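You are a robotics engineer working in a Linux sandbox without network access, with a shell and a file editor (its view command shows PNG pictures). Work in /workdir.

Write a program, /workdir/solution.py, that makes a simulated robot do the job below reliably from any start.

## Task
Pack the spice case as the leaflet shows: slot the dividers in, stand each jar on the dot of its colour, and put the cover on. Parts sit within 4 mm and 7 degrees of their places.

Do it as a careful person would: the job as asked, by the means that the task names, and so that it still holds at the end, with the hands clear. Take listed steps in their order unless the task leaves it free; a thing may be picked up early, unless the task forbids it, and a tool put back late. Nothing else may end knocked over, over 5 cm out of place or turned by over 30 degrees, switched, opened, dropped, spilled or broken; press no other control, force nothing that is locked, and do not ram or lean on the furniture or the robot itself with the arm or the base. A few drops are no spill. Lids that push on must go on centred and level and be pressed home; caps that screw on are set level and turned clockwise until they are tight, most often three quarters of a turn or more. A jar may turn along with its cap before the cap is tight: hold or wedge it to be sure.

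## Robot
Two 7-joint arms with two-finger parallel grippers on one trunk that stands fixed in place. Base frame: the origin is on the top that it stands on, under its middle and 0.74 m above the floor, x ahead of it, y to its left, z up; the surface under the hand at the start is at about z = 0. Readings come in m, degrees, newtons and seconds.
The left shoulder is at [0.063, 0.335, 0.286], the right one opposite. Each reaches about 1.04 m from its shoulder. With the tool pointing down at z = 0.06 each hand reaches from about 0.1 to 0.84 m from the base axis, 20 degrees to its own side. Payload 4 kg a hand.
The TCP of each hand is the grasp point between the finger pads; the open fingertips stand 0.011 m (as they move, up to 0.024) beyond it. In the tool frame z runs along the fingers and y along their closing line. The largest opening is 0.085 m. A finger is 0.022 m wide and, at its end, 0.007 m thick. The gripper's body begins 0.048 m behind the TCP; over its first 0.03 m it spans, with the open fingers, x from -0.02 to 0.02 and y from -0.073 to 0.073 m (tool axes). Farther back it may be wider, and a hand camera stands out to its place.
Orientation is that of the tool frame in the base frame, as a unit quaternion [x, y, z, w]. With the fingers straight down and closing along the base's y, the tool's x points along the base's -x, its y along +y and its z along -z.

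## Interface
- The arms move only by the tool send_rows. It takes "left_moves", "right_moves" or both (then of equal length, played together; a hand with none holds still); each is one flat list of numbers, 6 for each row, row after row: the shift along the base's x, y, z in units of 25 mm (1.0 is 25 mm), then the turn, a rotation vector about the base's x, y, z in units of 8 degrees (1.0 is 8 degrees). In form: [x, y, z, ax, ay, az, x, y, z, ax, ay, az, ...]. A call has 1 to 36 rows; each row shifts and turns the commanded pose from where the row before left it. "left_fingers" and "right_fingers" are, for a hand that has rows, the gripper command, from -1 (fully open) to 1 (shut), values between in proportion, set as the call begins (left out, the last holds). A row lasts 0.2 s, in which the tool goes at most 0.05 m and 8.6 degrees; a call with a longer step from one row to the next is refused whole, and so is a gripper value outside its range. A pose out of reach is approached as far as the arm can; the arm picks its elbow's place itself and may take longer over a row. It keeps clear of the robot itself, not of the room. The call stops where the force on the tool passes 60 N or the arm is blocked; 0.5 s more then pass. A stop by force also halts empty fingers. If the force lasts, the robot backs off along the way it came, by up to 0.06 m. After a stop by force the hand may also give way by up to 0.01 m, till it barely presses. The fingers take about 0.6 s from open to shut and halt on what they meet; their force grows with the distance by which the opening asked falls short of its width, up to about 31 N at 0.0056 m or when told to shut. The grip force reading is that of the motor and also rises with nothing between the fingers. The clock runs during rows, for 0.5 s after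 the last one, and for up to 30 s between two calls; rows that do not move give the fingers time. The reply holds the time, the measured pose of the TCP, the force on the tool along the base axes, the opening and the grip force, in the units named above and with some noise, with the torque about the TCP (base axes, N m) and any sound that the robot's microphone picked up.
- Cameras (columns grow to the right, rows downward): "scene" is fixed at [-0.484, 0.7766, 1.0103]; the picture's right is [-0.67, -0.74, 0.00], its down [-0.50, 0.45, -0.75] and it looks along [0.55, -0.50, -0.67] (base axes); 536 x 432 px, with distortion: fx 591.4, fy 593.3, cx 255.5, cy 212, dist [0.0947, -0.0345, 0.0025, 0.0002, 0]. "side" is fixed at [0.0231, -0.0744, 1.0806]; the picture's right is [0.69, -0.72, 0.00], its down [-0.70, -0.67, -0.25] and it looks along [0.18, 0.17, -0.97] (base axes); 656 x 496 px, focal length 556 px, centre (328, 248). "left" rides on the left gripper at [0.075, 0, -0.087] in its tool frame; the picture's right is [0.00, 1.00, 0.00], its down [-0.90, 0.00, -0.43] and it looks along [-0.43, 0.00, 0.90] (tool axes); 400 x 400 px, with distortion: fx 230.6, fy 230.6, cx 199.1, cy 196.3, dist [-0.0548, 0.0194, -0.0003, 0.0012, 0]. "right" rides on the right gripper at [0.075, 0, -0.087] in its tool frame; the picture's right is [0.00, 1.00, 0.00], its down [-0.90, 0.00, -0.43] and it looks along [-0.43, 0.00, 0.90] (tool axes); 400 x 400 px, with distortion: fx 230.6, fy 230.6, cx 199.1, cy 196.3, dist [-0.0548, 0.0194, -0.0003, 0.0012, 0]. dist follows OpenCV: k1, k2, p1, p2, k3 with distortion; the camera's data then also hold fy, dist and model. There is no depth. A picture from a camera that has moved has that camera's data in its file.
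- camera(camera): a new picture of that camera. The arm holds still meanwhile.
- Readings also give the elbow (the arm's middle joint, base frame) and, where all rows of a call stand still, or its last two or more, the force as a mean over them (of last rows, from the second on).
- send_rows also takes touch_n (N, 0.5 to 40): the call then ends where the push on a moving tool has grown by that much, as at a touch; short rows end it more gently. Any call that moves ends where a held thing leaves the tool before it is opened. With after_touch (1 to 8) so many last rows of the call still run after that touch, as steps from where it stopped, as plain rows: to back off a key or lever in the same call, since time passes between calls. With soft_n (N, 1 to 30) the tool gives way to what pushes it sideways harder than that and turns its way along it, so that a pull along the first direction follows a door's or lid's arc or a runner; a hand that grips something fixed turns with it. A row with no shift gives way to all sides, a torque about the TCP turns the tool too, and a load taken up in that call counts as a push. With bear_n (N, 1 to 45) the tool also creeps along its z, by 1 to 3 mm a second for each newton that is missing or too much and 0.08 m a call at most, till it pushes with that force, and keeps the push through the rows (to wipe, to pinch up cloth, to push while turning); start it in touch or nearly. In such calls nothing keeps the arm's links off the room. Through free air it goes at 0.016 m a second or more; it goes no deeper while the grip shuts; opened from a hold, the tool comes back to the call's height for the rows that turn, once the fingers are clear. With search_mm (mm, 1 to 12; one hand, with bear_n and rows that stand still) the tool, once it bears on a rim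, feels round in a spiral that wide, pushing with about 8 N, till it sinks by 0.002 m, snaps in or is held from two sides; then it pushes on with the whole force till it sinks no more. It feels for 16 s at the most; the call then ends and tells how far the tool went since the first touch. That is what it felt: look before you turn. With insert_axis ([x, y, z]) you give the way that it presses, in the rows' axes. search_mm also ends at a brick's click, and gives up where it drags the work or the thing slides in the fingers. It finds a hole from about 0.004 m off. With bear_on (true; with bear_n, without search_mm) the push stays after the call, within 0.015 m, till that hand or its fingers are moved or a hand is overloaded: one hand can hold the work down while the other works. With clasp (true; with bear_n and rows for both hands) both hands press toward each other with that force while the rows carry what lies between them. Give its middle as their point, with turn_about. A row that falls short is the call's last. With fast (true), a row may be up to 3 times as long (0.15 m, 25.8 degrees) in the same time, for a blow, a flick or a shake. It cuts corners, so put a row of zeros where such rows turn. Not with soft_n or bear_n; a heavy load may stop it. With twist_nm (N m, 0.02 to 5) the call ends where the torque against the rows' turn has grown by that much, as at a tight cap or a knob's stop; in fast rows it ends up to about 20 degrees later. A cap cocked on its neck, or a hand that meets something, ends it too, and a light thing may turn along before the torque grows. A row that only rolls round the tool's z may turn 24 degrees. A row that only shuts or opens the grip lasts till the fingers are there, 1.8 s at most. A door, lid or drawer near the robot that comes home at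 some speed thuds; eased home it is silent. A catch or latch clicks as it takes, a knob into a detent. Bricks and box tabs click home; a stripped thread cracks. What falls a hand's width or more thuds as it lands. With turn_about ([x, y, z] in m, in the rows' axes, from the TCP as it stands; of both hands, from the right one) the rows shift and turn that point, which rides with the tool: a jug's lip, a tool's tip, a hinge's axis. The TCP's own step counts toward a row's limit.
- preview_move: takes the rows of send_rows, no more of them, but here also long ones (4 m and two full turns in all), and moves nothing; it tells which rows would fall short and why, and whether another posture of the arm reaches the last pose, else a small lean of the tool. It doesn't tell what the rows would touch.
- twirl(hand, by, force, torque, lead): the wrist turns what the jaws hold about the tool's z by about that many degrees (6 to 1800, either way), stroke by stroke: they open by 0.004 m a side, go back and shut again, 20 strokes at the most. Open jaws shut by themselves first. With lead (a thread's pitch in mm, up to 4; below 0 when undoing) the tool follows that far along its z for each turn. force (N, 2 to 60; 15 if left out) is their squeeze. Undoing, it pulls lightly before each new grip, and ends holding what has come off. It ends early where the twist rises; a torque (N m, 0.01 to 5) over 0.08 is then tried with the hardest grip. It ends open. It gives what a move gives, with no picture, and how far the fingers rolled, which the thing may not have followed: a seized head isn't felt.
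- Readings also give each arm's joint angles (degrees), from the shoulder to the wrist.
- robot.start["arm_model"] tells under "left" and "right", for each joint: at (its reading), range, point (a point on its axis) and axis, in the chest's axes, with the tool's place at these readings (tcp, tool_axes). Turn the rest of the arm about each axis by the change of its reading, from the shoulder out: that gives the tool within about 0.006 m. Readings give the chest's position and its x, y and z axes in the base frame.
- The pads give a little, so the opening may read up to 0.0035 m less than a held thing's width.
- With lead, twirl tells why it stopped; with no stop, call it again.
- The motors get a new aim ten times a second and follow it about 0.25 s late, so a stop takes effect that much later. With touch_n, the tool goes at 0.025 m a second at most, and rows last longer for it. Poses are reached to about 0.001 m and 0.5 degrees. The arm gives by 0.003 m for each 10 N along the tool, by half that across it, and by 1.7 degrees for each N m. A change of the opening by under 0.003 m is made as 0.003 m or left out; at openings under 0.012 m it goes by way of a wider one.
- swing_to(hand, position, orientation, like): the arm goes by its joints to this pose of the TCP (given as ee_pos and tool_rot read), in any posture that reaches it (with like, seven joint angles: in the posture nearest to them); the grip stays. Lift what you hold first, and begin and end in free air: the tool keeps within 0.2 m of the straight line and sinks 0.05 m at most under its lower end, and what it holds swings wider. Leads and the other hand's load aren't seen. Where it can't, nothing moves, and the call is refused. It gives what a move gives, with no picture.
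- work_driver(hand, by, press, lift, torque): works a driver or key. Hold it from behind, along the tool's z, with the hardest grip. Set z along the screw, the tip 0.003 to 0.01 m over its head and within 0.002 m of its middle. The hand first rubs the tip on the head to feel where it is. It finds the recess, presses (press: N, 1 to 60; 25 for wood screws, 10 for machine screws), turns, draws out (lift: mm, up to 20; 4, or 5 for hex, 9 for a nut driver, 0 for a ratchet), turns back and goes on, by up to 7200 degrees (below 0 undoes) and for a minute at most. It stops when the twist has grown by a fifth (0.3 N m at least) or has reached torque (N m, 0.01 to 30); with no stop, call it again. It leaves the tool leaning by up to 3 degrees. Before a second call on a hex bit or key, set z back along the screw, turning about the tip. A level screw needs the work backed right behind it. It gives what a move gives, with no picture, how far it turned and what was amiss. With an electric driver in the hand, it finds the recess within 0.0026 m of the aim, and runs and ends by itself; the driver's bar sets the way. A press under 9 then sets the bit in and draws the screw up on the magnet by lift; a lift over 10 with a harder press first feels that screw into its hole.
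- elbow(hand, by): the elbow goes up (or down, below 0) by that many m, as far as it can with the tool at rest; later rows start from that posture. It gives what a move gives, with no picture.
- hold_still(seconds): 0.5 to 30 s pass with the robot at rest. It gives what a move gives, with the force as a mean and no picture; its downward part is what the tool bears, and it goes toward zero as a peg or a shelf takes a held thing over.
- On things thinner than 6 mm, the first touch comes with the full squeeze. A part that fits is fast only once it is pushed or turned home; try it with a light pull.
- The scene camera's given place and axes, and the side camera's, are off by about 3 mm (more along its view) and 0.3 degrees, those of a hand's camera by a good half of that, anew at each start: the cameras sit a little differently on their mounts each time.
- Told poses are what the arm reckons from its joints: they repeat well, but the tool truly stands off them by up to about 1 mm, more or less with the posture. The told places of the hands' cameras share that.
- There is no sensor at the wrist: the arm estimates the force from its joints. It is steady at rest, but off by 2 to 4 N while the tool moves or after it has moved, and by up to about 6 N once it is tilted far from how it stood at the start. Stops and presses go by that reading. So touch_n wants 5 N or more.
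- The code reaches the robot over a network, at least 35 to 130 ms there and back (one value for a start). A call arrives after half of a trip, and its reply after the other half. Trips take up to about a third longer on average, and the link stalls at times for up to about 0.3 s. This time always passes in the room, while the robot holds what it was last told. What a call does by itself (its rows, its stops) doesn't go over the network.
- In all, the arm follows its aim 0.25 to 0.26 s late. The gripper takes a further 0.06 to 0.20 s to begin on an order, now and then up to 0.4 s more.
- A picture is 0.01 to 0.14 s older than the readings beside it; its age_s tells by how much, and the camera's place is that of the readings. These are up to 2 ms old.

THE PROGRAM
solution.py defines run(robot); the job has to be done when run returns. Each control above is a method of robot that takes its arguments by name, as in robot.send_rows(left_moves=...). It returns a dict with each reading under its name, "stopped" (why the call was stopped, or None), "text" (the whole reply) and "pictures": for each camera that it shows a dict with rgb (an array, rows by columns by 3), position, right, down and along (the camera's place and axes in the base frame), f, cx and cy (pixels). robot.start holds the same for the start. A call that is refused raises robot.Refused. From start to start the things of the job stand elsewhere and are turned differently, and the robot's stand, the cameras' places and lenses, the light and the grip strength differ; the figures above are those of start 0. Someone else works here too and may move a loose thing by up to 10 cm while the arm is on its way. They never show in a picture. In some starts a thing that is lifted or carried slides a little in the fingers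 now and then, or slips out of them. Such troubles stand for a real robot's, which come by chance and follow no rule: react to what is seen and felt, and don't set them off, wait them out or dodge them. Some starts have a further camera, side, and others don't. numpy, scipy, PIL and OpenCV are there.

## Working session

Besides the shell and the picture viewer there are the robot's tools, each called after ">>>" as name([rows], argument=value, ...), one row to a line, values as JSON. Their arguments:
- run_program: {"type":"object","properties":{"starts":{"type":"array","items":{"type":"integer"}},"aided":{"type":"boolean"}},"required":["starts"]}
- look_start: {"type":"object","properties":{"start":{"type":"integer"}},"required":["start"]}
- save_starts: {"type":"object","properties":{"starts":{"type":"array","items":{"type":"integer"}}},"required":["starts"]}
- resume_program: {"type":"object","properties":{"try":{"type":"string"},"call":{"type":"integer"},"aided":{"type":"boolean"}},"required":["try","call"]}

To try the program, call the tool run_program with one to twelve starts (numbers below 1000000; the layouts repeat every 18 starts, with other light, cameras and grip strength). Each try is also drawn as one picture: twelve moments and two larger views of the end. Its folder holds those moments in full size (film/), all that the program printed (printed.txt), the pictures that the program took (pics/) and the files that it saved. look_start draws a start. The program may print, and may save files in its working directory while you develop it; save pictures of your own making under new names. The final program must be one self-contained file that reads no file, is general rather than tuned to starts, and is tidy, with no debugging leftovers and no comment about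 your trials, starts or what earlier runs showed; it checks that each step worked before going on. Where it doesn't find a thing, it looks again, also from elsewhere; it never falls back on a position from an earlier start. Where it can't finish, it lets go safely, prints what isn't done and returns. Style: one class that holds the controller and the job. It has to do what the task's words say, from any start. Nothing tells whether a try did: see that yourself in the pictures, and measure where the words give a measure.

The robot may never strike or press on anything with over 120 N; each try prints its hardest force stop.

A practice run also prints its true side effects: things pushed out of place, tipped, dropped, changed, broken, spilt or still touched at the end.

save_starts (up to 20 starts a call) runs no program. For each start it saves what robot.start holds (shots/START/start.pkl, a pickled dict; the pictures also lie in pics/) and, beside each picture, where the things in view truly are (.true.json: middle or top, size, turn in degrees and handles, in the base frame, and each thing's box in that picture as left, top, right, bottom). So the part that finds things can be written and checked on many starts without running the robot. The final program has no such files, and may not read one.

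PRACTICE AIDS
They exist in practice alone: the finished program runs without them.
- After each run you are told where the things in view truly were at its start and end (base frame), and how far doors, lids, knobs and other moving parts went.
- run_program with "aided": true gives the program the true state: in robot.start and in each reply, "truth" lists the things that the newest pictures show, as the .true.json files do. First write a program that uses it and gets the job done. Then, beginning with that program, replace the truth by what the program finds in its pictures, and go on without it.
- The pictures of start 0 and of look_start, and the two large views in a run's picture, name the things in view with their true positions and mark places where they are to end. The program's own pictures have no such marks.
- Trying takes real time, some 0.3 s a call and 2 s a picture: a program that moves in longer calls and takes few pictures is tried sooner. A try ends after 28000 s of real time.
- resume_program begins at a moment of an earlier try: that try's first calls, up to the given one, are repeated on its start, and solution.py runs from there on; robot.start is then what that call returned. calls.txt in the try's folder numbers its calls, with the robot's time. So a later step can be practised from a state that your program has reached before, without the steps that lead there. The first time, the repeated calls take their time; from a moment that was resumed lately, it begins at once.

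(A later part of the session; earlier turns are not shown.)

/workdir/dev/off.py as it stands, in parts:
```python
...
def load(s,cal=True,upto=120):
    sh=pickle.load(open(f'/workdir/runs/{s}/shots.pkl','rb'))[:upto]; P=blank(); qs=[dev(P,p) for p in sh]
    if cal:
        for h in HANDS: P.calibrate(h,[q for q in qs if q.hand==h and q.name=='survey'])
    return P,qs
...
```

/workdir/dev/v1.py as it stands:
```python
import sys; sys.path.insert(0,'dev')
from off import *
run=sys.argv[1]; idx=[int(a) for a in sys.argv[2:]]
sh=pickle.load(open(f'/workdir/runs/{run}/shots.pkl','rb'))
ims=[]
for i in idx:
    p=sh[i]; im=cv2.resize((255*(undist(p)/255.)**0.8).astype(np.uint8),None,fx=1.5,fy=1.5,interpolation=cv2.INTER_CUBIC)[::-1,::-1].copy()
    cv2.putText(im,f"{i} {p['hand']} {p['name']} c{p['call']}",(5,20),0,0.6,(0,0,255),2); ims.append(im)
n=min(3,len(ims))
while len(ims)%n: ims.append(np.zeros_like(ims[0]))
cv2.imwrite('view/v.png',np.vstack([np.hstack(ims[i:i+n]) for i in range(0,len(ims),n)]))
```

```bash
cd /workdir; awk '($1>=255 && $1<=300) || ($1>=415 && $1<=445)' runs/018_start113/log.txt | grep -E "PLAN|fit |misfit|lower|watch|stop" | cut -c1-190; python - <<'E'
import pickle
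sh=pickle.load(open('runs/018_start113/shots.pkl','rb'))
last=None
for i,p in enumerate(sh):
    t=[(x['name'][:10],x['centre'],x['tilt'],x['yaw']) for x in p['truth'] if x['name'] in('spice case','long divider','cross divider') and x['centre'][1]<0.25 and x['centre'][2]<0.03]
    if t!=last and len(t)>2 and i<125: print(i,p['call'],t)
    if len(t)>2: last=t
E
```

```text
255  412 PLAN paprika right cost 0.86 lean 1/0 roll -68/-66 w 0.036 goal [0.37 0.14 0.  ] 15.2s
271  468   watch True slope 55 off 10 [-29.3, 15.6, -2.2, 116.9, -38.2, 74.1, -42.9]
273  468     fit paprika [76, 77] q 0.58 n 267 d [-0.2  0.  -0.8 -0.1  0.1  0. ] (0.373 0.140 0.118 t0 y125) err [ 0.2 -0.8 -0. ] tilt 0 yaw +0.0
273  468     fit case [76, 77] q 0.56 n 707 d [-0.2  0.1 -0.6  0.   0.  -0.2] (0.355 0.119 0.024 t0 y141) err [-0.6 -0.3 -0.6] tilt 0 yaw -0.5
273  468     fit paprika [76, 77] q 0.59 n 266 d [-0.2 -0.1 -0.8  0.5 -0.  -0. ] (0.373 0.141 0.118 t0 y-124) err [ 0.2 -0.4 -0. ] tilt 0 yaw +0.0
273  468     fit case [76, 77] q 0.56 n 707 d [-0.2  0.1 -0.6 -0.  -0.  -0.2] (0.355 0.119 0.024 t0 y141) err [-0.6 -0.3 -0.6] tilt 0 yaw -0.5
275  472   stop: stopped in row 6 (right hand): the force on the tool changed by as much as was asked; the commanded pose now l touch 7
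277  472     fit paprika [78, 79] q 0.62 n 255 d [ 0.6  0.1 -1.1 -0.5 -0.4  0. ] (0.374 0.141 0.083 t1 y30) err [ 0.3 -0.5  0.2] tilt 0 yaw +0.0
277  472     fit case [78, 79] q 0.55 n 737 d [ 0.3 -0.1 -1.   0.  -0.   0. ] (0.355 0.119 0.024 t0 y141) err [-0.8 -0.1 -1. ] tilt 0 yaw -0.4
277  472     fit paprika [78, 79] q 0.62 n 255 d [ 0.6  0.1 -1.1 -0.5 -0.4  0. ] (0.374 0.141 0.083 t1 y31) err [ 0.3 -0.5  0.2] tilt 0 yaw +0.0
277  472     fit case [78, 79] q 0.55 n 737 d [ 0.3 -0.1 -1.  -0.  -0.   0. ] (0.355 0.119 0.024 t0 y141) err [-0.8 -0.1 -1. ] tilt 0 yaw -0.4
277  472   misfit paprika side 1.0 high 45.2 turn 0.6
277  472   lower 0 7 FAILED
281  476     fit paprika [80, 81] q 0.60 n 266 d [-0.6 -0.1  1.2  0.4  0.4  0. ] (0.373 0.141 0.116 t0 y-133) err [ 0.7 -0.1 -0.2] tilt 0 yaw +0.0
281  476     fit case [80, 81] q 0.56 n 708 d [-0.5  0.  -0.8  0.   0.  -0. ] (0.356 0.119 0.024 t0 y141) err [-0.5 -0.4 -0.8] tilt 0 yaw -0.5
281  476     fit paprika [80, 81] q 0.59 n 266 d [-0.6 -0.1  1.2  0.4  0.4  0. ] (0.373 0.141 0.116 t0 y-133) err [ 0.7 -0.  -0.2] tilt 0 yaw +0.0
281  476     fit case [80, 81] q 0.56 n 708 d [-0.5  0.  -0.8  0.  -0.  -0. ] (0.356 0.119 0.024 t0 y141) err [-0.5 -0.4 -0.8] tilt 0 yaw -0.5
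285  482   stop: stopped in row 6 (right hand): the force on the tool changed by as much as was asked; the commanded pose now l touch 9
287  482     fit paprika [82, 83] q 0.60 n 257 d [ 0.6  0.1 -1.1 -0.2 -0.3 -0. ] (0.374 0.141 0.083 t1 y-1) err [1.  0.  0.3] tilt 1 yaw +0.0
287  482     fit case [82, 83] q 0.56 n 735 d [ 0.4 -0.  -0.9  0.   0.   0.1] (0.355 0.119 0.024 t0 y141) err [-0.7 -0.1 -0.9] tilt 0 yaw -0.4
287  482     fit paprika [82, 83] q 0.60 n 257 d [ 0.6  0.1 -1.1 -0.2 -0.3  0. ] (0.374 0.141 0.083 t1 y-1) err [1.  0.  0.3] tilt 1 yaw +0.0
287  482     fit case [82, 83] q 0.55 n 736 d [ 0.4 -0.  -0.9 -0.   0.   0.1] (0.355 0.119 0.024 t0 y141) err [-0.7 -0.1 -0.9] tilt 0 yaw -0.4
287  482   misfit paprika side 0.5 high 45.2 turn 0.5
287  482   lower 0 9 FAILED
291  485     fit paprika [84, 85] q 0.59 n 266 d [-0.5 -0.1  1.   0.3  0.3  0. ] (0.373 0.141 0.116 t1 y-152) err [ 0.1  0.1 -0.1] tilt 0 yaw +0.0
291  485     fit case [84, 85] q 0.56 n 707 d [-0.6  0.1 -1.   0.  -0.  -0.1] (0.356 0.118 0.024 t0 y140) err [-0.4 -0.6 -1. ] tilt 0 yaw -0.6
291  485     fit paprika [84, 85] q 0.61 n 264 d [-0.6 -0.1  1.1  0.5  0.   0. ] (0.373 0.141 0.116 t1 y-116) err [-0.1  0.2 -0.2] tilt 0 yaw +0.0
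291  485     fit case [84, 85] q 0.56 n 707 d [-0.6  0.1 -0.9 -0.   0.  -0.1] (0.356 0.118 0.024 t0 y140) err [-0.4 -0.6 -0.9] tilt 0 yaw -0.5
295  491   stop: stopped in row 6 (right hand): the force on the tool changed by as much as was asked; the commanded pose now l touch 9
297  491     fit paprika [86, 87] q 0.60 n 254 d [ 0.7  0.1 -1.2 -0.5 -0.2  0. ] (0.374 0.141 0.084 t1 y85) err [ 1.  -0.4  0.7] tilt 1 yaw +0.0
297  491     fit case [86, 87] q 0.54 n 735 d [ 0.2  0.  -1.1  0.   0.   0.2] (0.355 0.119 0.024 t0 y141) err [-0.6 -0.5 -1.1] tilt 0 yaw -0.4
297  491     fit paprika [86, 87] q 0.59 n 255 d [ 0.7  0.1 -1.2 -0.5 -0.2 -0. ] (0.374 0.141 0.084 t1 y82) err [ 1.  -0.4  0.7] tilt 1 yaw +0.0
297  491     fit case [86, 87] q 0.54 n 733 d [ 0.2  0.1 -1.1  0.  -0.   0.2] (0.355 0.119 0.024 t0 y141) err [-0.6 -0.5 -1.1] tilt 0 yaw -0.4
297  491   misfit paprika side 0.5 high 45.8 turn 0.6
297  491   lower 0.0012 9 FAILED
417  662   stop: stopped in row 6 (right hand): the force on the tool changed by as much as was asked; the commanded pose now l touch 9
419  662     fit paprika [128, 129] q 0.59 n 263 d [ 0.4 -0.  -0.8 -0.  -0.5  0. ] (0.375 0.142 0.083 t1 y-24) err [0.5 0.1 0.1] tilt 1 yaw +0.0
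419  662     fit case [128, 129] q 0.55 n 720 d [ 0.1  0.3 -0.9 -0.   0.   0.1] (0.356 0.119 0.024 t0 y141) err [-0.5 -0.8 -0.9] tilt 0 yaw -0.4
419  662     fit paprika [128, 129] q 0.59 n 262 d [ 0.5 -0.1 -1.  -0.1 -0.5  0. ] (0.376 0.142 0.083 t1 y-17) err [0.5 0.1 0.3] tilt 1 yaw +0.0
419  662     fit case [128, 129] q 0.55 n 721 d [ 0.1  0.3 -0.9  0.  -0.   0. ] (0.356 0.119 0.024 t0 y141) err [-0.5 -0.8 -0.9] tilt 0 yaw -0.4
419  662   misfit paprika side 2.0 high 45.2 turn 0.8
419  662   lower -0.0012 9 FAILED
423  665     fit paprika [130, 131] q 0.60 n 271 d [-0.4  0.1  1.   0.1  0.4  0. ] (0.373 0.142 0.115 t1 y-166) err [ 0.3 -0.3 -0.9] tilt 0 yaw +0.0
423  665     fit case [130, 131] q 0.56 n 690 d [-0.1 -0.3 -0.7 -0.  -0.  -0. ] (0.356 0.119 0.024 t0 y141) err [-0.2 -0.7 -0.7] tilt 0 yaw -0.4
423  665     fit paprika [130, 131] q 0.60 n 271 d [-0.5  0.1  1.1  0.1  0.4  0. ] (0.373 0.142 0.115 t1 y-167) err [ 0.2 -0.3 -0.9] tilt 0 yaw +0.0
423  665     fit case [130, 131] q 0.56 n 690 d [-0.1 -0.3 -0.7 -0.   0.   0. ] (0.356 0.119 0.024 t0 y141) err [-0.2 -0.7 -0.7] tilt 0 yaw -0.4
427  671   stop: stopped in row 7 (right hand): the force on the tool changed by as much as was asked; the commanded pose now l touch 12
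429  671     fit paprika [132, 133] q 0.60 n 262 d [ 0.7 -0.  -1.3 -0.  -1.3 -0. ] (0.371 0.142 0.084 t1 y11) err [ 0.8 -0.1  0.9] tilt 1 yaw +0.0
429  671     fit case [132, 133] q 0.55 n 757 d [ 0.5  0.1 -0.8 -0.  -0.   0. ] (0.355 0.119 0.024 t0 y141) err [-0.6 -0.5 -0.8] tilt 0 yaw -0.3
429  671     fit paprika [132, 133] q 0.60 n 262 d [ 0.7 -0.  -1.3 -0.  -1.3  0. ] (0.371 0.142 0.084 t1 y11) err [ 0.8 -0.1  0.9] tilt 1 yaw +0.0
429  671     fit case [132, 133] q 0.55 n 757 d [ 0.4  0.1 -0.8  0.   0.   0. ] (0.355 0.119 0.024 t0 y141) err [-0.6 -0.5 -0.8] tilt 0 yaw -0.3
429  671   misfit paprika side 2.8 high 45.6 turn 1.3
429  671   lower 0.0024 12 FAILED
433  675     fit paprika [134, 135] q 0.59 n 269 d [-0.6  0.   1.2  0.2  0.4  0. ] (0.373 0.142 0.115 t1 y-176) err [ 0.2 -0.4 -0.7] tilt 0 yaw +0.0
433  675     fit case [134, 135] q 0.54 n 688 d [-0.6 -0.2 -0.7  0.  -0.  -0.1] (0.356 0.119 0.024 t0 y141) err [-0.  -0.8 -0.7] tilt 0 yaw -0.4
433  675     fit paprika [134, 135] q 0.59 n 270 d [-0.6  0.   1.2  0.2  0.3  0. ] (0.373 0.142 0.115 t0 y-176) err [ 0.2 -0.4 -0.7] tilt 0 yaw +0.0
433  675     fit case [134, 135] q 0.54 n 688 d [-0.6 -0.2 -0.7 -0.   0.  -0.1] (0.356 0.119 0.024 t0 y141) err [-0.  -0.8 -0.7] tilt 0 yaw -0.4
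439  684     fit paprika [136, 137] q 0.66 n 137 d [ 0.2 -0.  -0.7 -0.1 -1.  -0. ] (0.376 0.141 0.040 t1 y2) err [-0.2 -0.8  0.7] tilt 1 yaw +0.0
439  684     fit case [136, 137] q 0.53 n 566 d [ 0.6  0.3 -0.7 -0.  -0.   0.1] (0.355 0.119 0.024 t0 y141) err [-0.7 -0.6 -0.7] tilt 0 yaw -0.3
439  684   misfit paprika side 2.4 high 1.5 turn 1.3
439  684   lower -0.0024 12 OK
444  688     fit paprika [138, 139] q 0.58 n 177 d [-0.1 -0.2 -0.6 -2.6  0.9  0. ] (0.376 0.141 0.039 t2 y112) err [-0.  -0.9  0.1] tilt 0 yaw +0.0
444  688     fit case [138, 139] q 0.57 n 889 d [-0.3 -0.5 -0.7  0.   0.  -0. ] (0.356 0.120 0.024 t0 y141) err [-0.2 -0.4 -0.7] tilt 0 yaw -0.4
445  691   misfit paprika side 2.2 high 0.8 turn 2.1
24 87 [('spice case', [0.358, 0.126, 0.025], 0, -43.0), ('long divid', [0.358, 0.127, 0.026], 0, 137.0), ('cross divi', [0.379, 0.107, 0.026], 1, -134.0)]
26 92 [('spice case', [0.358, 0.126, 0.025], 0, -43.0), ('long divid', [0.358, 0.127, 0.026], 0, 137.0), ('cross divi', [0.379, 0.108, 0.026], 0, -134.0)]
34 121 [('spice case', [0.358, 0.126, 0.025], 0, -43.0), ('long divid', [0.358, 0.126, 0.026], 0, 137.0), ('cross divi', [0.379, 0.108, 0.026], 0, -134.0), ('cross divi', [0.338, 0.146, 0.027], 1, -133.0)]
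36 126 [('spice case', [0.358, 0.126, 0.025], 0, -43.0), ('long divid', [0.358, 0.126, 0.026], 0, 137.0), ('cross divi', [0.379, 0.108, 0.026], 0, -134.0), ('cross divi', [0.338, 0.145, 0.026], 0, -133.0)]
43 154 [('spice case', [0.358, 0.126, 0.025], 0, -43.0), ('long divid', [0.358, 0.127, 0.026], 0, 137.0), ('cross divi', [0.379, 0.108, 0.026], 0, -134.0), ('cross divi', [0.338, 0.145, 0.026], 0, -133.0)]
50 183 [('spice case', [0.358, 0.126, 0.025], 0, -43.0), ('long divid', [0.358, 0.126, 0.026], 0, 137.0), ('cross divi', [0.379, 0.108, 0.026], 0, -134.0), ('cross divi', [0.338, 0.145, 0.026], 0, -133.0)]
53 202 [('spice case', [0.356, 0.119, 0.025], 0, -39.0), ('long divid', [0.356, 0.119, 0.026], 0, 141.0), ('cross divi', [0.378, 0.101, 0.026], 1, -130.0), ('cross divi', [0.334, 0.137, 0.026], 0, -145.0)]
78 276 [('spice case', [0.356, 0.119, 0.025], 0, -39.0), ('long divid', [0.356, 0.119, 0.026], 0, 141.0), ('cross divi', [0.378, 0.101, 0.026], 0, -130.0), ('cross divi', [0.334, 0.137, 0.026], 0, -145.0)]
80 280 [('spice case', [0.356, 0.119, 0.025], 0, -39.0), ('long divid', [0.356, 0.119, 0.026], 0, 141.0), ('cross divi', [0.378, 0.101, 0.026], 1, -130.0), ('cross divi', [0.334, 0.137, 0.026], 0, -145.0)]
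82 286 [('spice case', [0.356, 0.119, 0.025], 0, -39.0), ('long divid', [0.356, 0.119, 0.026], 0, 141.0), ('cross divi', [0.378, 0.101, 0.026], 0, -130.0), ('cross divi', [0.334, 0.137, 0.026], 0, -145.0)]
83 287 [('spice case', [0.356, 0.119, 0.025], 0, -39.0), ('long divid', [0.356, 0.119, 0.026], 0, 141.0), ('cross divi', [0.378, 0.101, 0.026], 1, -130.0), ('cross divi', [0.334, 0.137, 0.026], 0, -145.0)]
84 290 [('spice case', [0.356, 0.119, 0.025], 0, -39.0), ('long divid', [0.356, 0.119, 0.026], 0, 141.0), ('cross divi', [0.378, 0.101, 0.026], 2, -130.0), ('cross divi', [0.334, 0.137, 0.026], 0, -144.0)]
86 296 [('spice case', [0.356, 0.119, 0.025], 0, -39.0), ('long divid', [0.357, 0.119, 0.026], 0, 141.0), ('cross divi', [0.378, 0.101, 0.026], 2, -130.0), ('cross divi', [0.335, 0.137, 0.026], 0, -144.0)]
90 305 [('spice case', [0.356, 0.119, 0.025], 0, -39.0), ('long divid', [0.356, 0.12, 0.026], 0, 141.0), ('cross divi', [0.378, 0.102, 0.026], 0, -130.0), ('cross divi', [0.335, 0.138, 0.026], 1, -144.0)]
92 309 [('spice case', [0.356, 0.119, 0.025], 0, -39.0), ('long divid', [0.357, 0.119, 0.026], 0, 141.0), ('cross divi', [0.378, 0.101, 0.026], 1, -130.0), ('cross divi', [0.335, 0.138, 0.026], 0, -144.0)]
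94 315 [('spice case', [0.356, 0.12, 0.025], 0, -39.0), ('long divid', [0.357, 0.12, 0.026], 0, 141.0), ('cross divi', [0.378, 0.102, 0.026], 1, -130.0), ('cross divi', [0.335, 0.138, 0.026], 1, -143.0)]
95 316 [('spice case', [0.356, 0.12, 0.025], 0, -39.0), ('long divid', [0.357, 0.12, 0.026], 0, 141.0), ('cross divi', [0.378, 0.101, 0.026], 1, -130.0), ('cross divi', [0.335, 0.138, 0.026], 1, -143.0)]
96 319 [('spice case', [0.356, 0.12, 0.025], 0, -39.0), ('long divid', [0.357, 0.119, 0.026], 0, 141.0), ('cross divi', [0.378, 0.101, 0.026], 2, -130.0), ('cross divi', [0.335, 0.137, 0.026], 1, -143.0)]
98 325 [('spice case', [0.356, 0.12, 0.025], 0, -39.0), ('long divid', [0.357, 0.119, 0.026], 0, 141.0), ('cross divi', [0.378, 0.101, 0.026], 2, -130.0), ('cross divi', [0.335, 0.138, 0.026], 1, -142.0)]
100 330 [('spice case', [0.356, 0.12, 0.025], 0, -39.0), ('long divid', [0.357, 0.119, 0.026], 0, 141.0), ('cross divi', [0.378, 0.101, 0.026], 2, -130.0), ('cross divi', [0.335, 0.137, 0.026], 1, -142.0)]
116 388 [('spice case', [0.356, 0.12, 0.025], 0, -39.0), ('long divid', [0.357, 0.119, 0.026], 0, 141.0), ('cross divi', [0.378, 0.101, 0.026], 2, -130.0), ('cross divi', [0.335, 0.138, 0.026], 0, -142.0)]
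118 392 [('spice case', [0.356, 0.12, 0.025], 0, -39.0), ('long divid', [0.357, 0.119, 0.026], 0, 141.0), ('cross divi', [0.378, 0.101, 0.026], 2, -130.0), ('cross divi', [0.335, 0.137, 0.026], 0, -142.0)]
120 398 [('spice case', [0.356, 0.12, 0.025], 0, -39.0), ('long divid', [0.357, 0.12, 0.026], 0, 141.0), ('cross divi', [0.378, 0.101, 0.026], 2, -129.0), ('cross divi', [0.335, 0.138, 0.026], 1, -141.0)]
122 402 [('spice case', [0.356, 0.12, 0.025], 0, -39.0), ('long divid', [0.357, 0.119, 0.026], 0, 141.0), ('cross divi', [0.378, 0.101, 0.026], 2, -129.0), ('cross divi', [0.335, 0.137, 0.026], 0, -141.0)]
124 408 [('spice case', [0.356, 0.12, 0.025], 0, -39.0), ('long divid', [0.357, 0.12, 0.026], 0, 141.0), ('cross divi', [0.378, 0.102, 0.026], 1, -129.0), ('cross divi', [0.335, 0.138, 0.026], 1, -141.0)]
```

```bash
cd /workdir; awk '($1>=146 && $1<=218)' runs/018_start113/log.txt | cut -c1-190; python dev/v1.py 018_start113 50 51 52 53 54 55
```

```text
146  258   watch True slope 55 off -3 [-39.4, 20.7, -20.7, 114.7, -35.8, 66.9, -50.1]
148  258     fit mint [40, 41] q 0.63 n 254 d [ 1.1  0.1 -1.7  0.1  0.5  0. ] (0.420 0.108 0.095 t1 y158) err [ 0.9 -0.2  0.5] tilt 0 yaw +0.0
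148  258     fit case [40, 41] q 0.54 n 712 d [-1.   0.3 -0.4  0.  -0.   0.1] (0.358 0.125 0.025 t0 y137) err [-0.4 -0.5 -0.4] tilt 0 yaw +0.1
154  266     fit mint [42, 43] q 0.69 n 140 d [ 0.   0.  -0.1  0.  -0.4 -0. ] (0.419 0.108 0.039 t0 y-21) err [ 0.1 -0.8  0.3] tilt 0 yaw +0.0
154  266     fit case [42, 43] q 0.54 n 592 d [ 0.2 -0.1  0.   0.   0.   0.1] (0.358 0.126 0.025 t0 y137) err [-0.5 -0.3  0. ] tilt 0 yaw +0.2
154  266   misfit mint side 0.5 high 0.3 turn 0.2
154  266   lower 0 7 OK
159  270     fit mint [44, 45] q 0.62 n 176 d [-0.4  0.1 -1.1 -0.4 -1.3  0. ] (0.419 0.108 0.038 t1 y166) err [-0.3 -0.7 -0.8] tilt 0 yaw +0.0
159  270     fit case [44, 45] q 0.56 n 979 d [-0.1 -0.2 -0.7 -0.  -0.  -0.1] (0.358 0.126 0.024 t0 y137) err [-0.3 -0.2 -0.7] tilt 0 yaw +0.1
160  273   misfit mint side 0.5 high -0.1 turn 1.2
161  273 PLAN turmeric right cost 0.58 lean 1/0 roll -59/-60 w 0.036 goal [0.34 0.18 0.  ] 5.8s
163  280     refine turmeric [46] q 0.60 c 0.89 n 150 (0.337 -0.271 0.043 t1 y135) err [-0.2  0.2 -0.6] tilt 0 yaw +0.0
163  280     refine turmeric [46, 0, 1] q 0.60 c 0.86 n 559 (0.337 -0.271 0.043 t0 y70) err [-0.1 -0.1 -0.7] tilt 0 yaw +0.0
165  282     refine turmeric [47] q 0.59 c 0.88 n 198 (0.337 -0.271 0.044 t0 y72) err [-0.   0.2 -0.1] tilt 0 yaw +0.0
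165  282     refine turmeric [47, 46, 0] q 0.59 c 0.88 n 760 (0.337 -0.271 0.044 t0 y92) err [-0.1  0.  -0.4] tilt 0 yaw +0.0
171  291   take True width 0.0356 [4.8, 21.6, -9.0, 133.6, 8.0, 25.6, -65.6]
173  297   watch False slope 12 off -32 [-37.5, 3.9, -16.6, 104.0, 1.2, 72.1, -39.6]
174  297     fit turmeric [48] q 0.60 n 188 d [ 0.4  0.1 -0.1  0.5  0.2  0. ] (0.335 0.186 0.117 t1 y-114) err [ 0.1 -0.   0.2] tilt 1 yaw +0.0
174  297     fit case [48] q 0.56 n 610 d [ 0.2  0.1 -0.5  0.  -0.  -0.1] (0.357 0.126 0.024 t0 y137) err [-0.5 -0.2 -0.5] tilt 0 yaw -0.0
174  297     fit turmeric [48] q 0.60 n 188 d [ 0.4  0.1 -0.1  0.5  0.2  0. ] (0.335 0.186 0.117 t1 y-114) err [ 0.1 -0.   0.2] tilt 1 yaw +0.0
174  297     fit case [48] q 0.57 n 613 d [ 0.2  0.1 -0.5  0.  -0.  -0.1] (0.357 0.126 0.024 t0 y137) err [-0.5 -0.2 -0.5] tilt 0 yaw -0.0
179  307     fit turmeric [49] q 0.67 n 130 d [ 0.3  0.  -0.7 -0.  -0.3  0. ] (0.336 0.186 0.040 t0 y-27) err [ 1.1 -0.   0.7] tilt 0 yaw +0.0
179  307     fit case [49] q 0.53 n 528 d [ 0.   0.1 -1.1 -0.  -0.  -0.1] (0.357 0.126 0.024 t0 y137) err [-0.6 -0.2 -1.1] tilt 0 yaw -0.1
179  307   misfit turmeric side 0.9 high 1.8 turn 0.1
179  307   lower 0 7 OK
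183  311     fit turmeric [50] q 0.61 n 122 d [-0.2  0.   1.6  0.   0.3  0. ] (0.336 0.186 0.041 t0 y29) err [ 0.9 -0.2  2.4] tilt 0 yaw +0.0
183  311     fit case [50] q 0.56 n 673 d [-0.4 -0.  -0.7 -0.   0.   0.1] (0.358 0.126 0.024 t0 y137) err [-0.2 -0.5 -0.7] tilt 0 yaw -0.0
183  311   misfit turmeric side 0.7 high 3.1 turn 0.4
185  318 PLAN turmeric left cost 0.89 lean 0/0 roll 29/30 w 0.036 goal [0.34 0.18 0.  ] 6.2s
187  321     refine turmeric [51] q 0.61 c 0.85 n 124 (0.336 0.186 0.043 t1 y38) err [ 0.7 -0.2  3.7] tilt 0 yaw +0.0
187  321     refine turmeric [51, 50] q 0.62 c 0.88 n 249 (0.336 0.186 0.042 t1 y34) err [ 0.6 -0.1  3.4] tilt 0 yaw +0.0
189  323     refine turmeric [52] q 0.66 c 0.79 n 149 (0.336 0.186 0.041 t0 y3) err [0.8 0.4 2.3] tilt 0 yaw +0.0
189  323     refine turmeric [52, 51, 50] q 0.64 c 0.88 n 395 (0.336 0.186 0.042 t1 y24) err [0.7 0.2 2.6] tilt 0 yaw +0.0
197  333   take True width 0.0356 [4.4, 27.4, -29.4, 128.0, 25.0, 30.8, -55.0]
201  340   watch True slope 55 off -2 [9.7, 18.5, -24.6, 121.2, -61.1, 32.5, -71.1]
203  340     fit turmeric [53, 54] q 0.60 n 262 d [-0.5  0.   2.9 -0.1  1.1 -0. ] (0.335 0.185 0.114 t1 y164) err [-0.6  0.2 -0.3] tilt 1 yaw +0.0
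203  340     fit case [53, 54] q 0.54 n 1060 d [-2.4  6.6  0.   0.  -0.   3.7] (0.355 0.119 0.025 t0 y141) err [-1.   0.1  0. ] tilt 0 yaw -0.3
203  340     fit turmeric [53, 54] q 0.61 n 262 d [-0.5  0.   3.  -0.1  1.1 -0. ] (0.335 0.185 0.114 t1 y165) err [-0.7  0.2 -0.4] tilt 1 yaw +0.0
203  340     fit case [53, 54] q 0.54 n 1060 d [-2.4  6.6  0.1  0.   0.   3.7] (0.355 0.119 0.025 t0 y141) err [-1.   0.1  0.1] tilt 0 yaw -0.3
206  342     fit turmeric [55, 56] q 0.60 n 263 d [ 0.   0.  -0.1  0.2 -0.  -0. ] (0.329 0.178 0.117 t0 y-78) err [-0.2 -0.2  0.1] tilt 1 yaw +0.0
206  342     fit case [55, 56] q 0.55 n 1089 d [ 0.  -0.1 -0.1  0.   0.  -0. ] (0.355 0.119 0.025 t0 y141) err [-0.9  0.2 -0.1] tilt 0 yaw -0.3
206  342     fit turmeric [55, 56] q 0.60 n 263 d [ 0.   0.  -0.   0.2 -0.  -0. ] (0.329 0.178 0.117 t0 y-78) err [-0.2 -0.2  0.1] tilt 1 yaw +0.0
206  342     fit case [55, 56] q 0.55 n 1090 d [ 0.  -0.1 -0.1  0.  -0.  -0. ] (0.355 0.119 0.025 t0 y141) err [-0.9  0.2 -0.1] tilt 0 yaw -0.3
210  351   stop: stopped in row 19 (left hand): the force on the tool changed by as much as was asked; the commanded pose now l touch 7
212  351     fit turmeric [57, 58] q 0.67 n 145 d [ 0.4  0.  -0.6 -0.  -0.2  0. ] (0.329 0.178 0.040 t0 y39) err [ 0.4 -0.2  0.5] tilt 0 yaw +0.0
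212  351     fit case [57, 58] q 0.54 n 993 d [-0.4 -0.1 -0.3  0.   0.  -0.1] (0.355 0.119 0.025 t0 y141) err [-0.5  0.  -0.3] tilt 0 yaw -0.4
212  351   misfit turmeric side 0.6 high 0.8 turn 0.4
212  351   lower 0 7 OK
217  356     fit turmeric [59, 60] q 0.60 n 185 d [-0.8  0.3 -0.8 -0.1 -1.4  0. ] (0.329 0.177 0.039 t1 y-134) err [-0.4 -0.7 -0.3] tilt 0 yaw +0.0
217  356     fit case [59, 60] q 0.56 n 1113 d [0.1 0.2 0.  0.  0.  0.1] (0.355 0.119 0.025 t0 y141) err [-0.7 -0.1  0. ] tilt 0 yaw -0.3
218  360   misfit turmeric side 0.6 high -0.3 turn 1.0
218  360 NO PLAN paprika 24
```

View /workdir/view/v.png

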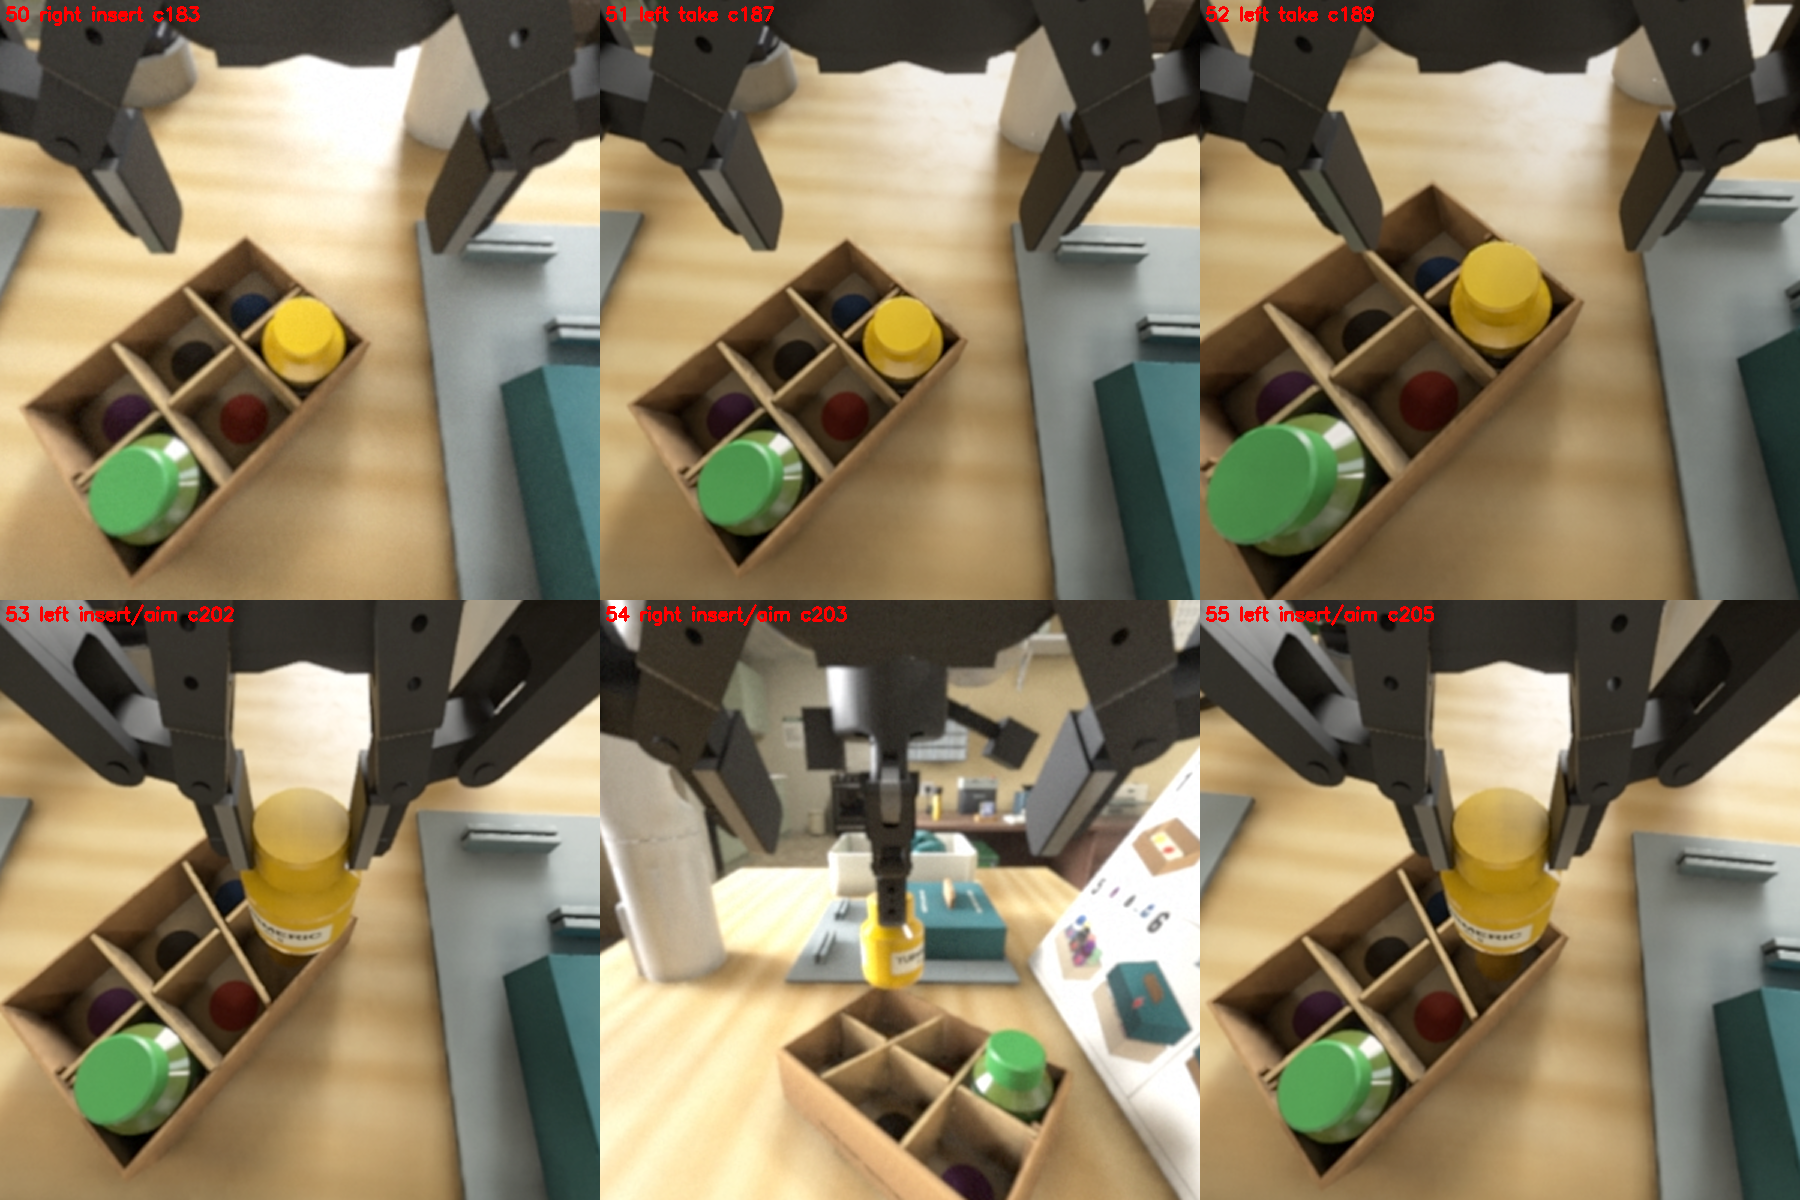

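```bash
cd /workdir; ls; wc -l src/*.py; cat src/a_head.py
```

```text
dev
pics
runs
shots
solution.py
src
src_v0
src_v1
src_v2
src_v3
start0
truth.txt
view
  182 src/a_head.py
  330 src/b_see.py
  203 src/c_find.py
  290 src/d_move.py
  581 src/e_job.py
 1586 total
"""Packs the spice case: dividers in, each jar on the dot of its colour, cover on.

Poses are 4 x 4 matrices in the base frame; lengths are in metres, angles in degrees.
A thing's own frame has its origin in the middle of its bottom, x along its length and z up.
"""
import itertools
from types import SimpleNamespace

import cv2
import numpy as np
from numpy.linalg import inv, norm
from scipy.ndimage import gaussian_filter
from scipy.optimize import linear_sum_assignment
from scipy.spatial import KDTree
from scipy.spatial.transform import Rotation

HANDS = ("left", "right")
OTHER = {"left": "right", "right": "left"}
SIDE = {"left": 1, "right": -1}
UP = np.array([0.0, 0.0, 1.0])

# The robot: largest opening, TCP to wrist, the arm's two links, and a posture with the elbow up.
OPEN = 0.085
WRIST = 0.309
UPPER_ARM = 0.4208
FOREARM = 0.3143
POSTURE = [-15, 5, 0, 100, 0, 75, -45]
# Hands and loads cross the table above this height.
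CRUISE = 0.105

# The case: pitch of its cells, and heights of its floor, its rim, the packed jars and the cover's lower edge.
CELL = 0.057
FLOOR = 0.004
RIM = 0.05
CAPS = 0.074
COVER_SEAT = 0.0275
CELLS = [(i * CELL, j * CELL) for j in (0.5, -0.5) for i in (1, 0, -1)]

LONG = "long divider"
CROSS = ("first cross divider", "second cross divider")
DIVIDERS = (*CROSS, LONG)
HALF_LENGTH = {LONG: 0.083, **dict.fromkeys(CROSS, 0.0545)}
JARS = ("mint", "paprika", "turmeric", "sumac", "pepper", "salt")
# The leaflet's steps; within a step the order is free.
STEPS = ((LONG,), CROSS, JARS[:3], JARS[3:], ("cover",))
# The rack is the board with slots in which the dividers come, the tray the plain board for the jars.
THINGS = ("leaflet", "case", "cover", "rack", "tray", LONG, *CROSS, *JARS)
SLOTS = {LONG: [(0, -0.035, 0.009)], **dict.fromkeys(CROSS, [(-0.068, -0.105, 0.009), (0.068, -0.105, 0.009)])}

# Where the hands look from to see the whole table: target, distance, heading and slope of the view.
SURVEY = {"left": [((0.27, 0.4, 0), 0.42, 200, 30), ((0.27, 0.2, 0), 0.4, 195, 32),
                   ((0.42, 0.3, 0), 0.45, -90, 12), ((0.35, 0.03, 0), 0.42, -90, 18)],
          "right": [((0.42, -0.42, 0), 0.48, 90, 12), ((0.2, -0.42, 0), 0.45, 150, 25),
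                    ((0.2, -0.1, 0), 0.45, 150, 22), ((0.42, -0.1, 0), 0.45, 90, 15)]}
TABLE = (-0.05, 0.75, -0.75, 0.75)

# Middle and tolerance of log(red / green) and log(blue / green) against the table top,
# and of the log brightness against the bright parts of the picture.
COLOURS = {"mint": ((-0.82, -0.3, -0.6), (0.36, 0.36, 1.6)),
           "paprika": ((1.08, 0.1, -0.4), (0.52, 0.36, 1.6)),
           "turmeric": ((0.15, -1.5, -0.2), (0.28, 0.85, 1.5)),
           "sumac": ((0.5, 1.02, -0.8), (0.36, 0.45, 1.5)),
           "pepper": ((-0.1, 0.32, -2.0), (0.25, 0.3, 1.0)),
           "salt": ((-0.72, 0.9, -0.6), (0.34, 0.3, 1.5)),
           "teal": ((-0.7, 0.4, -0.8), (0.25, 0.17, 1.2)),
           "walnut": ((0.2, -0.14, -0.7), (0.12, 0.2, 0.9)),
           "birch": ((0.09, -0.12, -0.55), (0.13, 0.2, 0.95)),
           "white": ((-0.13, 0.28, 0.15), (0.1, 0.12, 0.45)),
           "grey": ((-0.22, 0.34, -0.5), (0.12, 0.15, 0.7)),
           "table": ((0, 0, -0.2), (0.13, 0.22, 0.8)),
           "ground": ((-0.07, 0.12, -0.2), (0.3, 0.45, 1.0))}


def shift(x=0.0, y=0.0, z=0.0):
    pose = np.eye(4)
    pose[:3, 3] = x, y, z
    return pose


def turn(x=0.0, y=0.0, z=0.0):
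    pose = np.eye(4)
    pose[:3, :3] = cv2.Rodrigues(np.radians([x, y, z]))[0]
    return pose


def apply(pose, points):
    return np.asarray(points) @ np.swapaxes(pose[..., :3, :3], -1, -2) + pose[..., None, :3, 3]


def rotvec(pose):
    return Rotation.from_matrix(pose[..., :3, :3]).as_rotvec(degrees=True)


def unit(vectors):
    return vectors / np.maximum(norm(vectors, axis=-1, keepdims=True), 1e-9)


def angle(a, b):
    return np.degrees(np.arccos(np.clip((a * b).sum(-1), -1, 1)))


def swing(a, b):
    """The shortest rotation vector that turns direction a into direction b."""
    return unit(np.cross(a, b)) * angle(a, b)[..., None]


def heading(vectors):
    return np.degrees(np.arctan2(vectors[..., 1], vectors[..., 0]))


def wrap(degrees):
    return (degrees + 180) % 360 - 180


def near(a, b, distance, degrees):
    return norm(a[:3, 3] - b[:3, 3]) < distance and norm(rotvec(a @ inv(b))) < degrees


def middle(pose):
    """A point inside a thing."""
    return apply(pose, [(0, 0, 0.03)])[0]


def excess(value, scale):
    """A cost that begins where a value passes zero."""
    return (np.maximum(value, 0) / scale) ** 2


def loop(corners):
    return list(zip(corners, corners[1:] + corners[:1]))


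def rectangle(x, y, z):
    return [(x, y, z), (-x, y, z), (-x, -y, z), (x, -y, z)]


def box_edges(x, y, low, high):
    bottom, top = rectangle(x, y, low), rectangle(x, y, high)
    return loop(bottom) + loop(top) + list(zip(bottom, top))


def circle(radius, z, x=0.0, y=0.0, count=28):
    return [(x + radius * np.cos(a), y + radius * np.sin(a), z) for a in np.arange(count) * 2 * np.pi / count]


def fingertip(opening):
    """How far the fingertips stand beyond the TCP."""
    return 0.024 - 0.013 * (opening / OPEN) ** 2.4


DOWN = turn(y=180)
UPSIDE_DOWN = shift(z=0.044) @ turn(x=180)
CAMERA_MOUNT = shift(0.075, 0, -0.0872) @ turn(y=-25.5) @ turn(z=90)
HOME = {hand: shift(0.36, SIDE[hand] * 0.45, 0.3) @ turn(z=180 + SIDE[hand] * 60) @ DOWN for hand in HANDS}


class Packer:
    """Sees with the hand cameras, plans for both arms and packs the case."""

    def __init__(self, robot):
        self.robot = robot
        self.random = np.random.default_rng(0)
        self.things = {}  # poses of the loose things that have been found
        self.sources = {}  # the pictures in which each was found
        self.packed = {}  # poses of the packed things in the case's frame
        self.cells = {}  # each jar's place in the case's frame
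        self.load = None  # what a hand holds, and how
        self.watched = None  # the pose of the holding hand that the free hand is watching
        self.overview = []  # the latest pictures of the whole table
        self.first_overview = []
        self.missed = []  # tool poses at which a grasp has failed
        self.shapes = {name: self.shape(name) for name in (*THINGS, "pads") if name != "case"}
        self.shapes["case"] = self.case_shape()
        self.grips = {name: self.kinds_of_grip(name) for step in STEPS for name in step}
        self.mount = {hand: CAMERA_MOUNT for hand in HANDS}
        self.table = {hand: np.array([0.19, -0.4, 0]) for hand in HANDS}
        self.tool, self.width, self.elbow, self.joints = {}, {}, {}, {}
        self.note(robot.start)
        model = robot.start["arm_model"]
        self.shoulder = {hand: np.add(robot.start["chest position"], model[hand]["point"][1]) for hand in HANDS}
        self.roll_sense = {hand: -np.sign(np.dot(model[hand]["axis"][6], model[hand]["tool_axes"][2])) for hand in HANDS}
```

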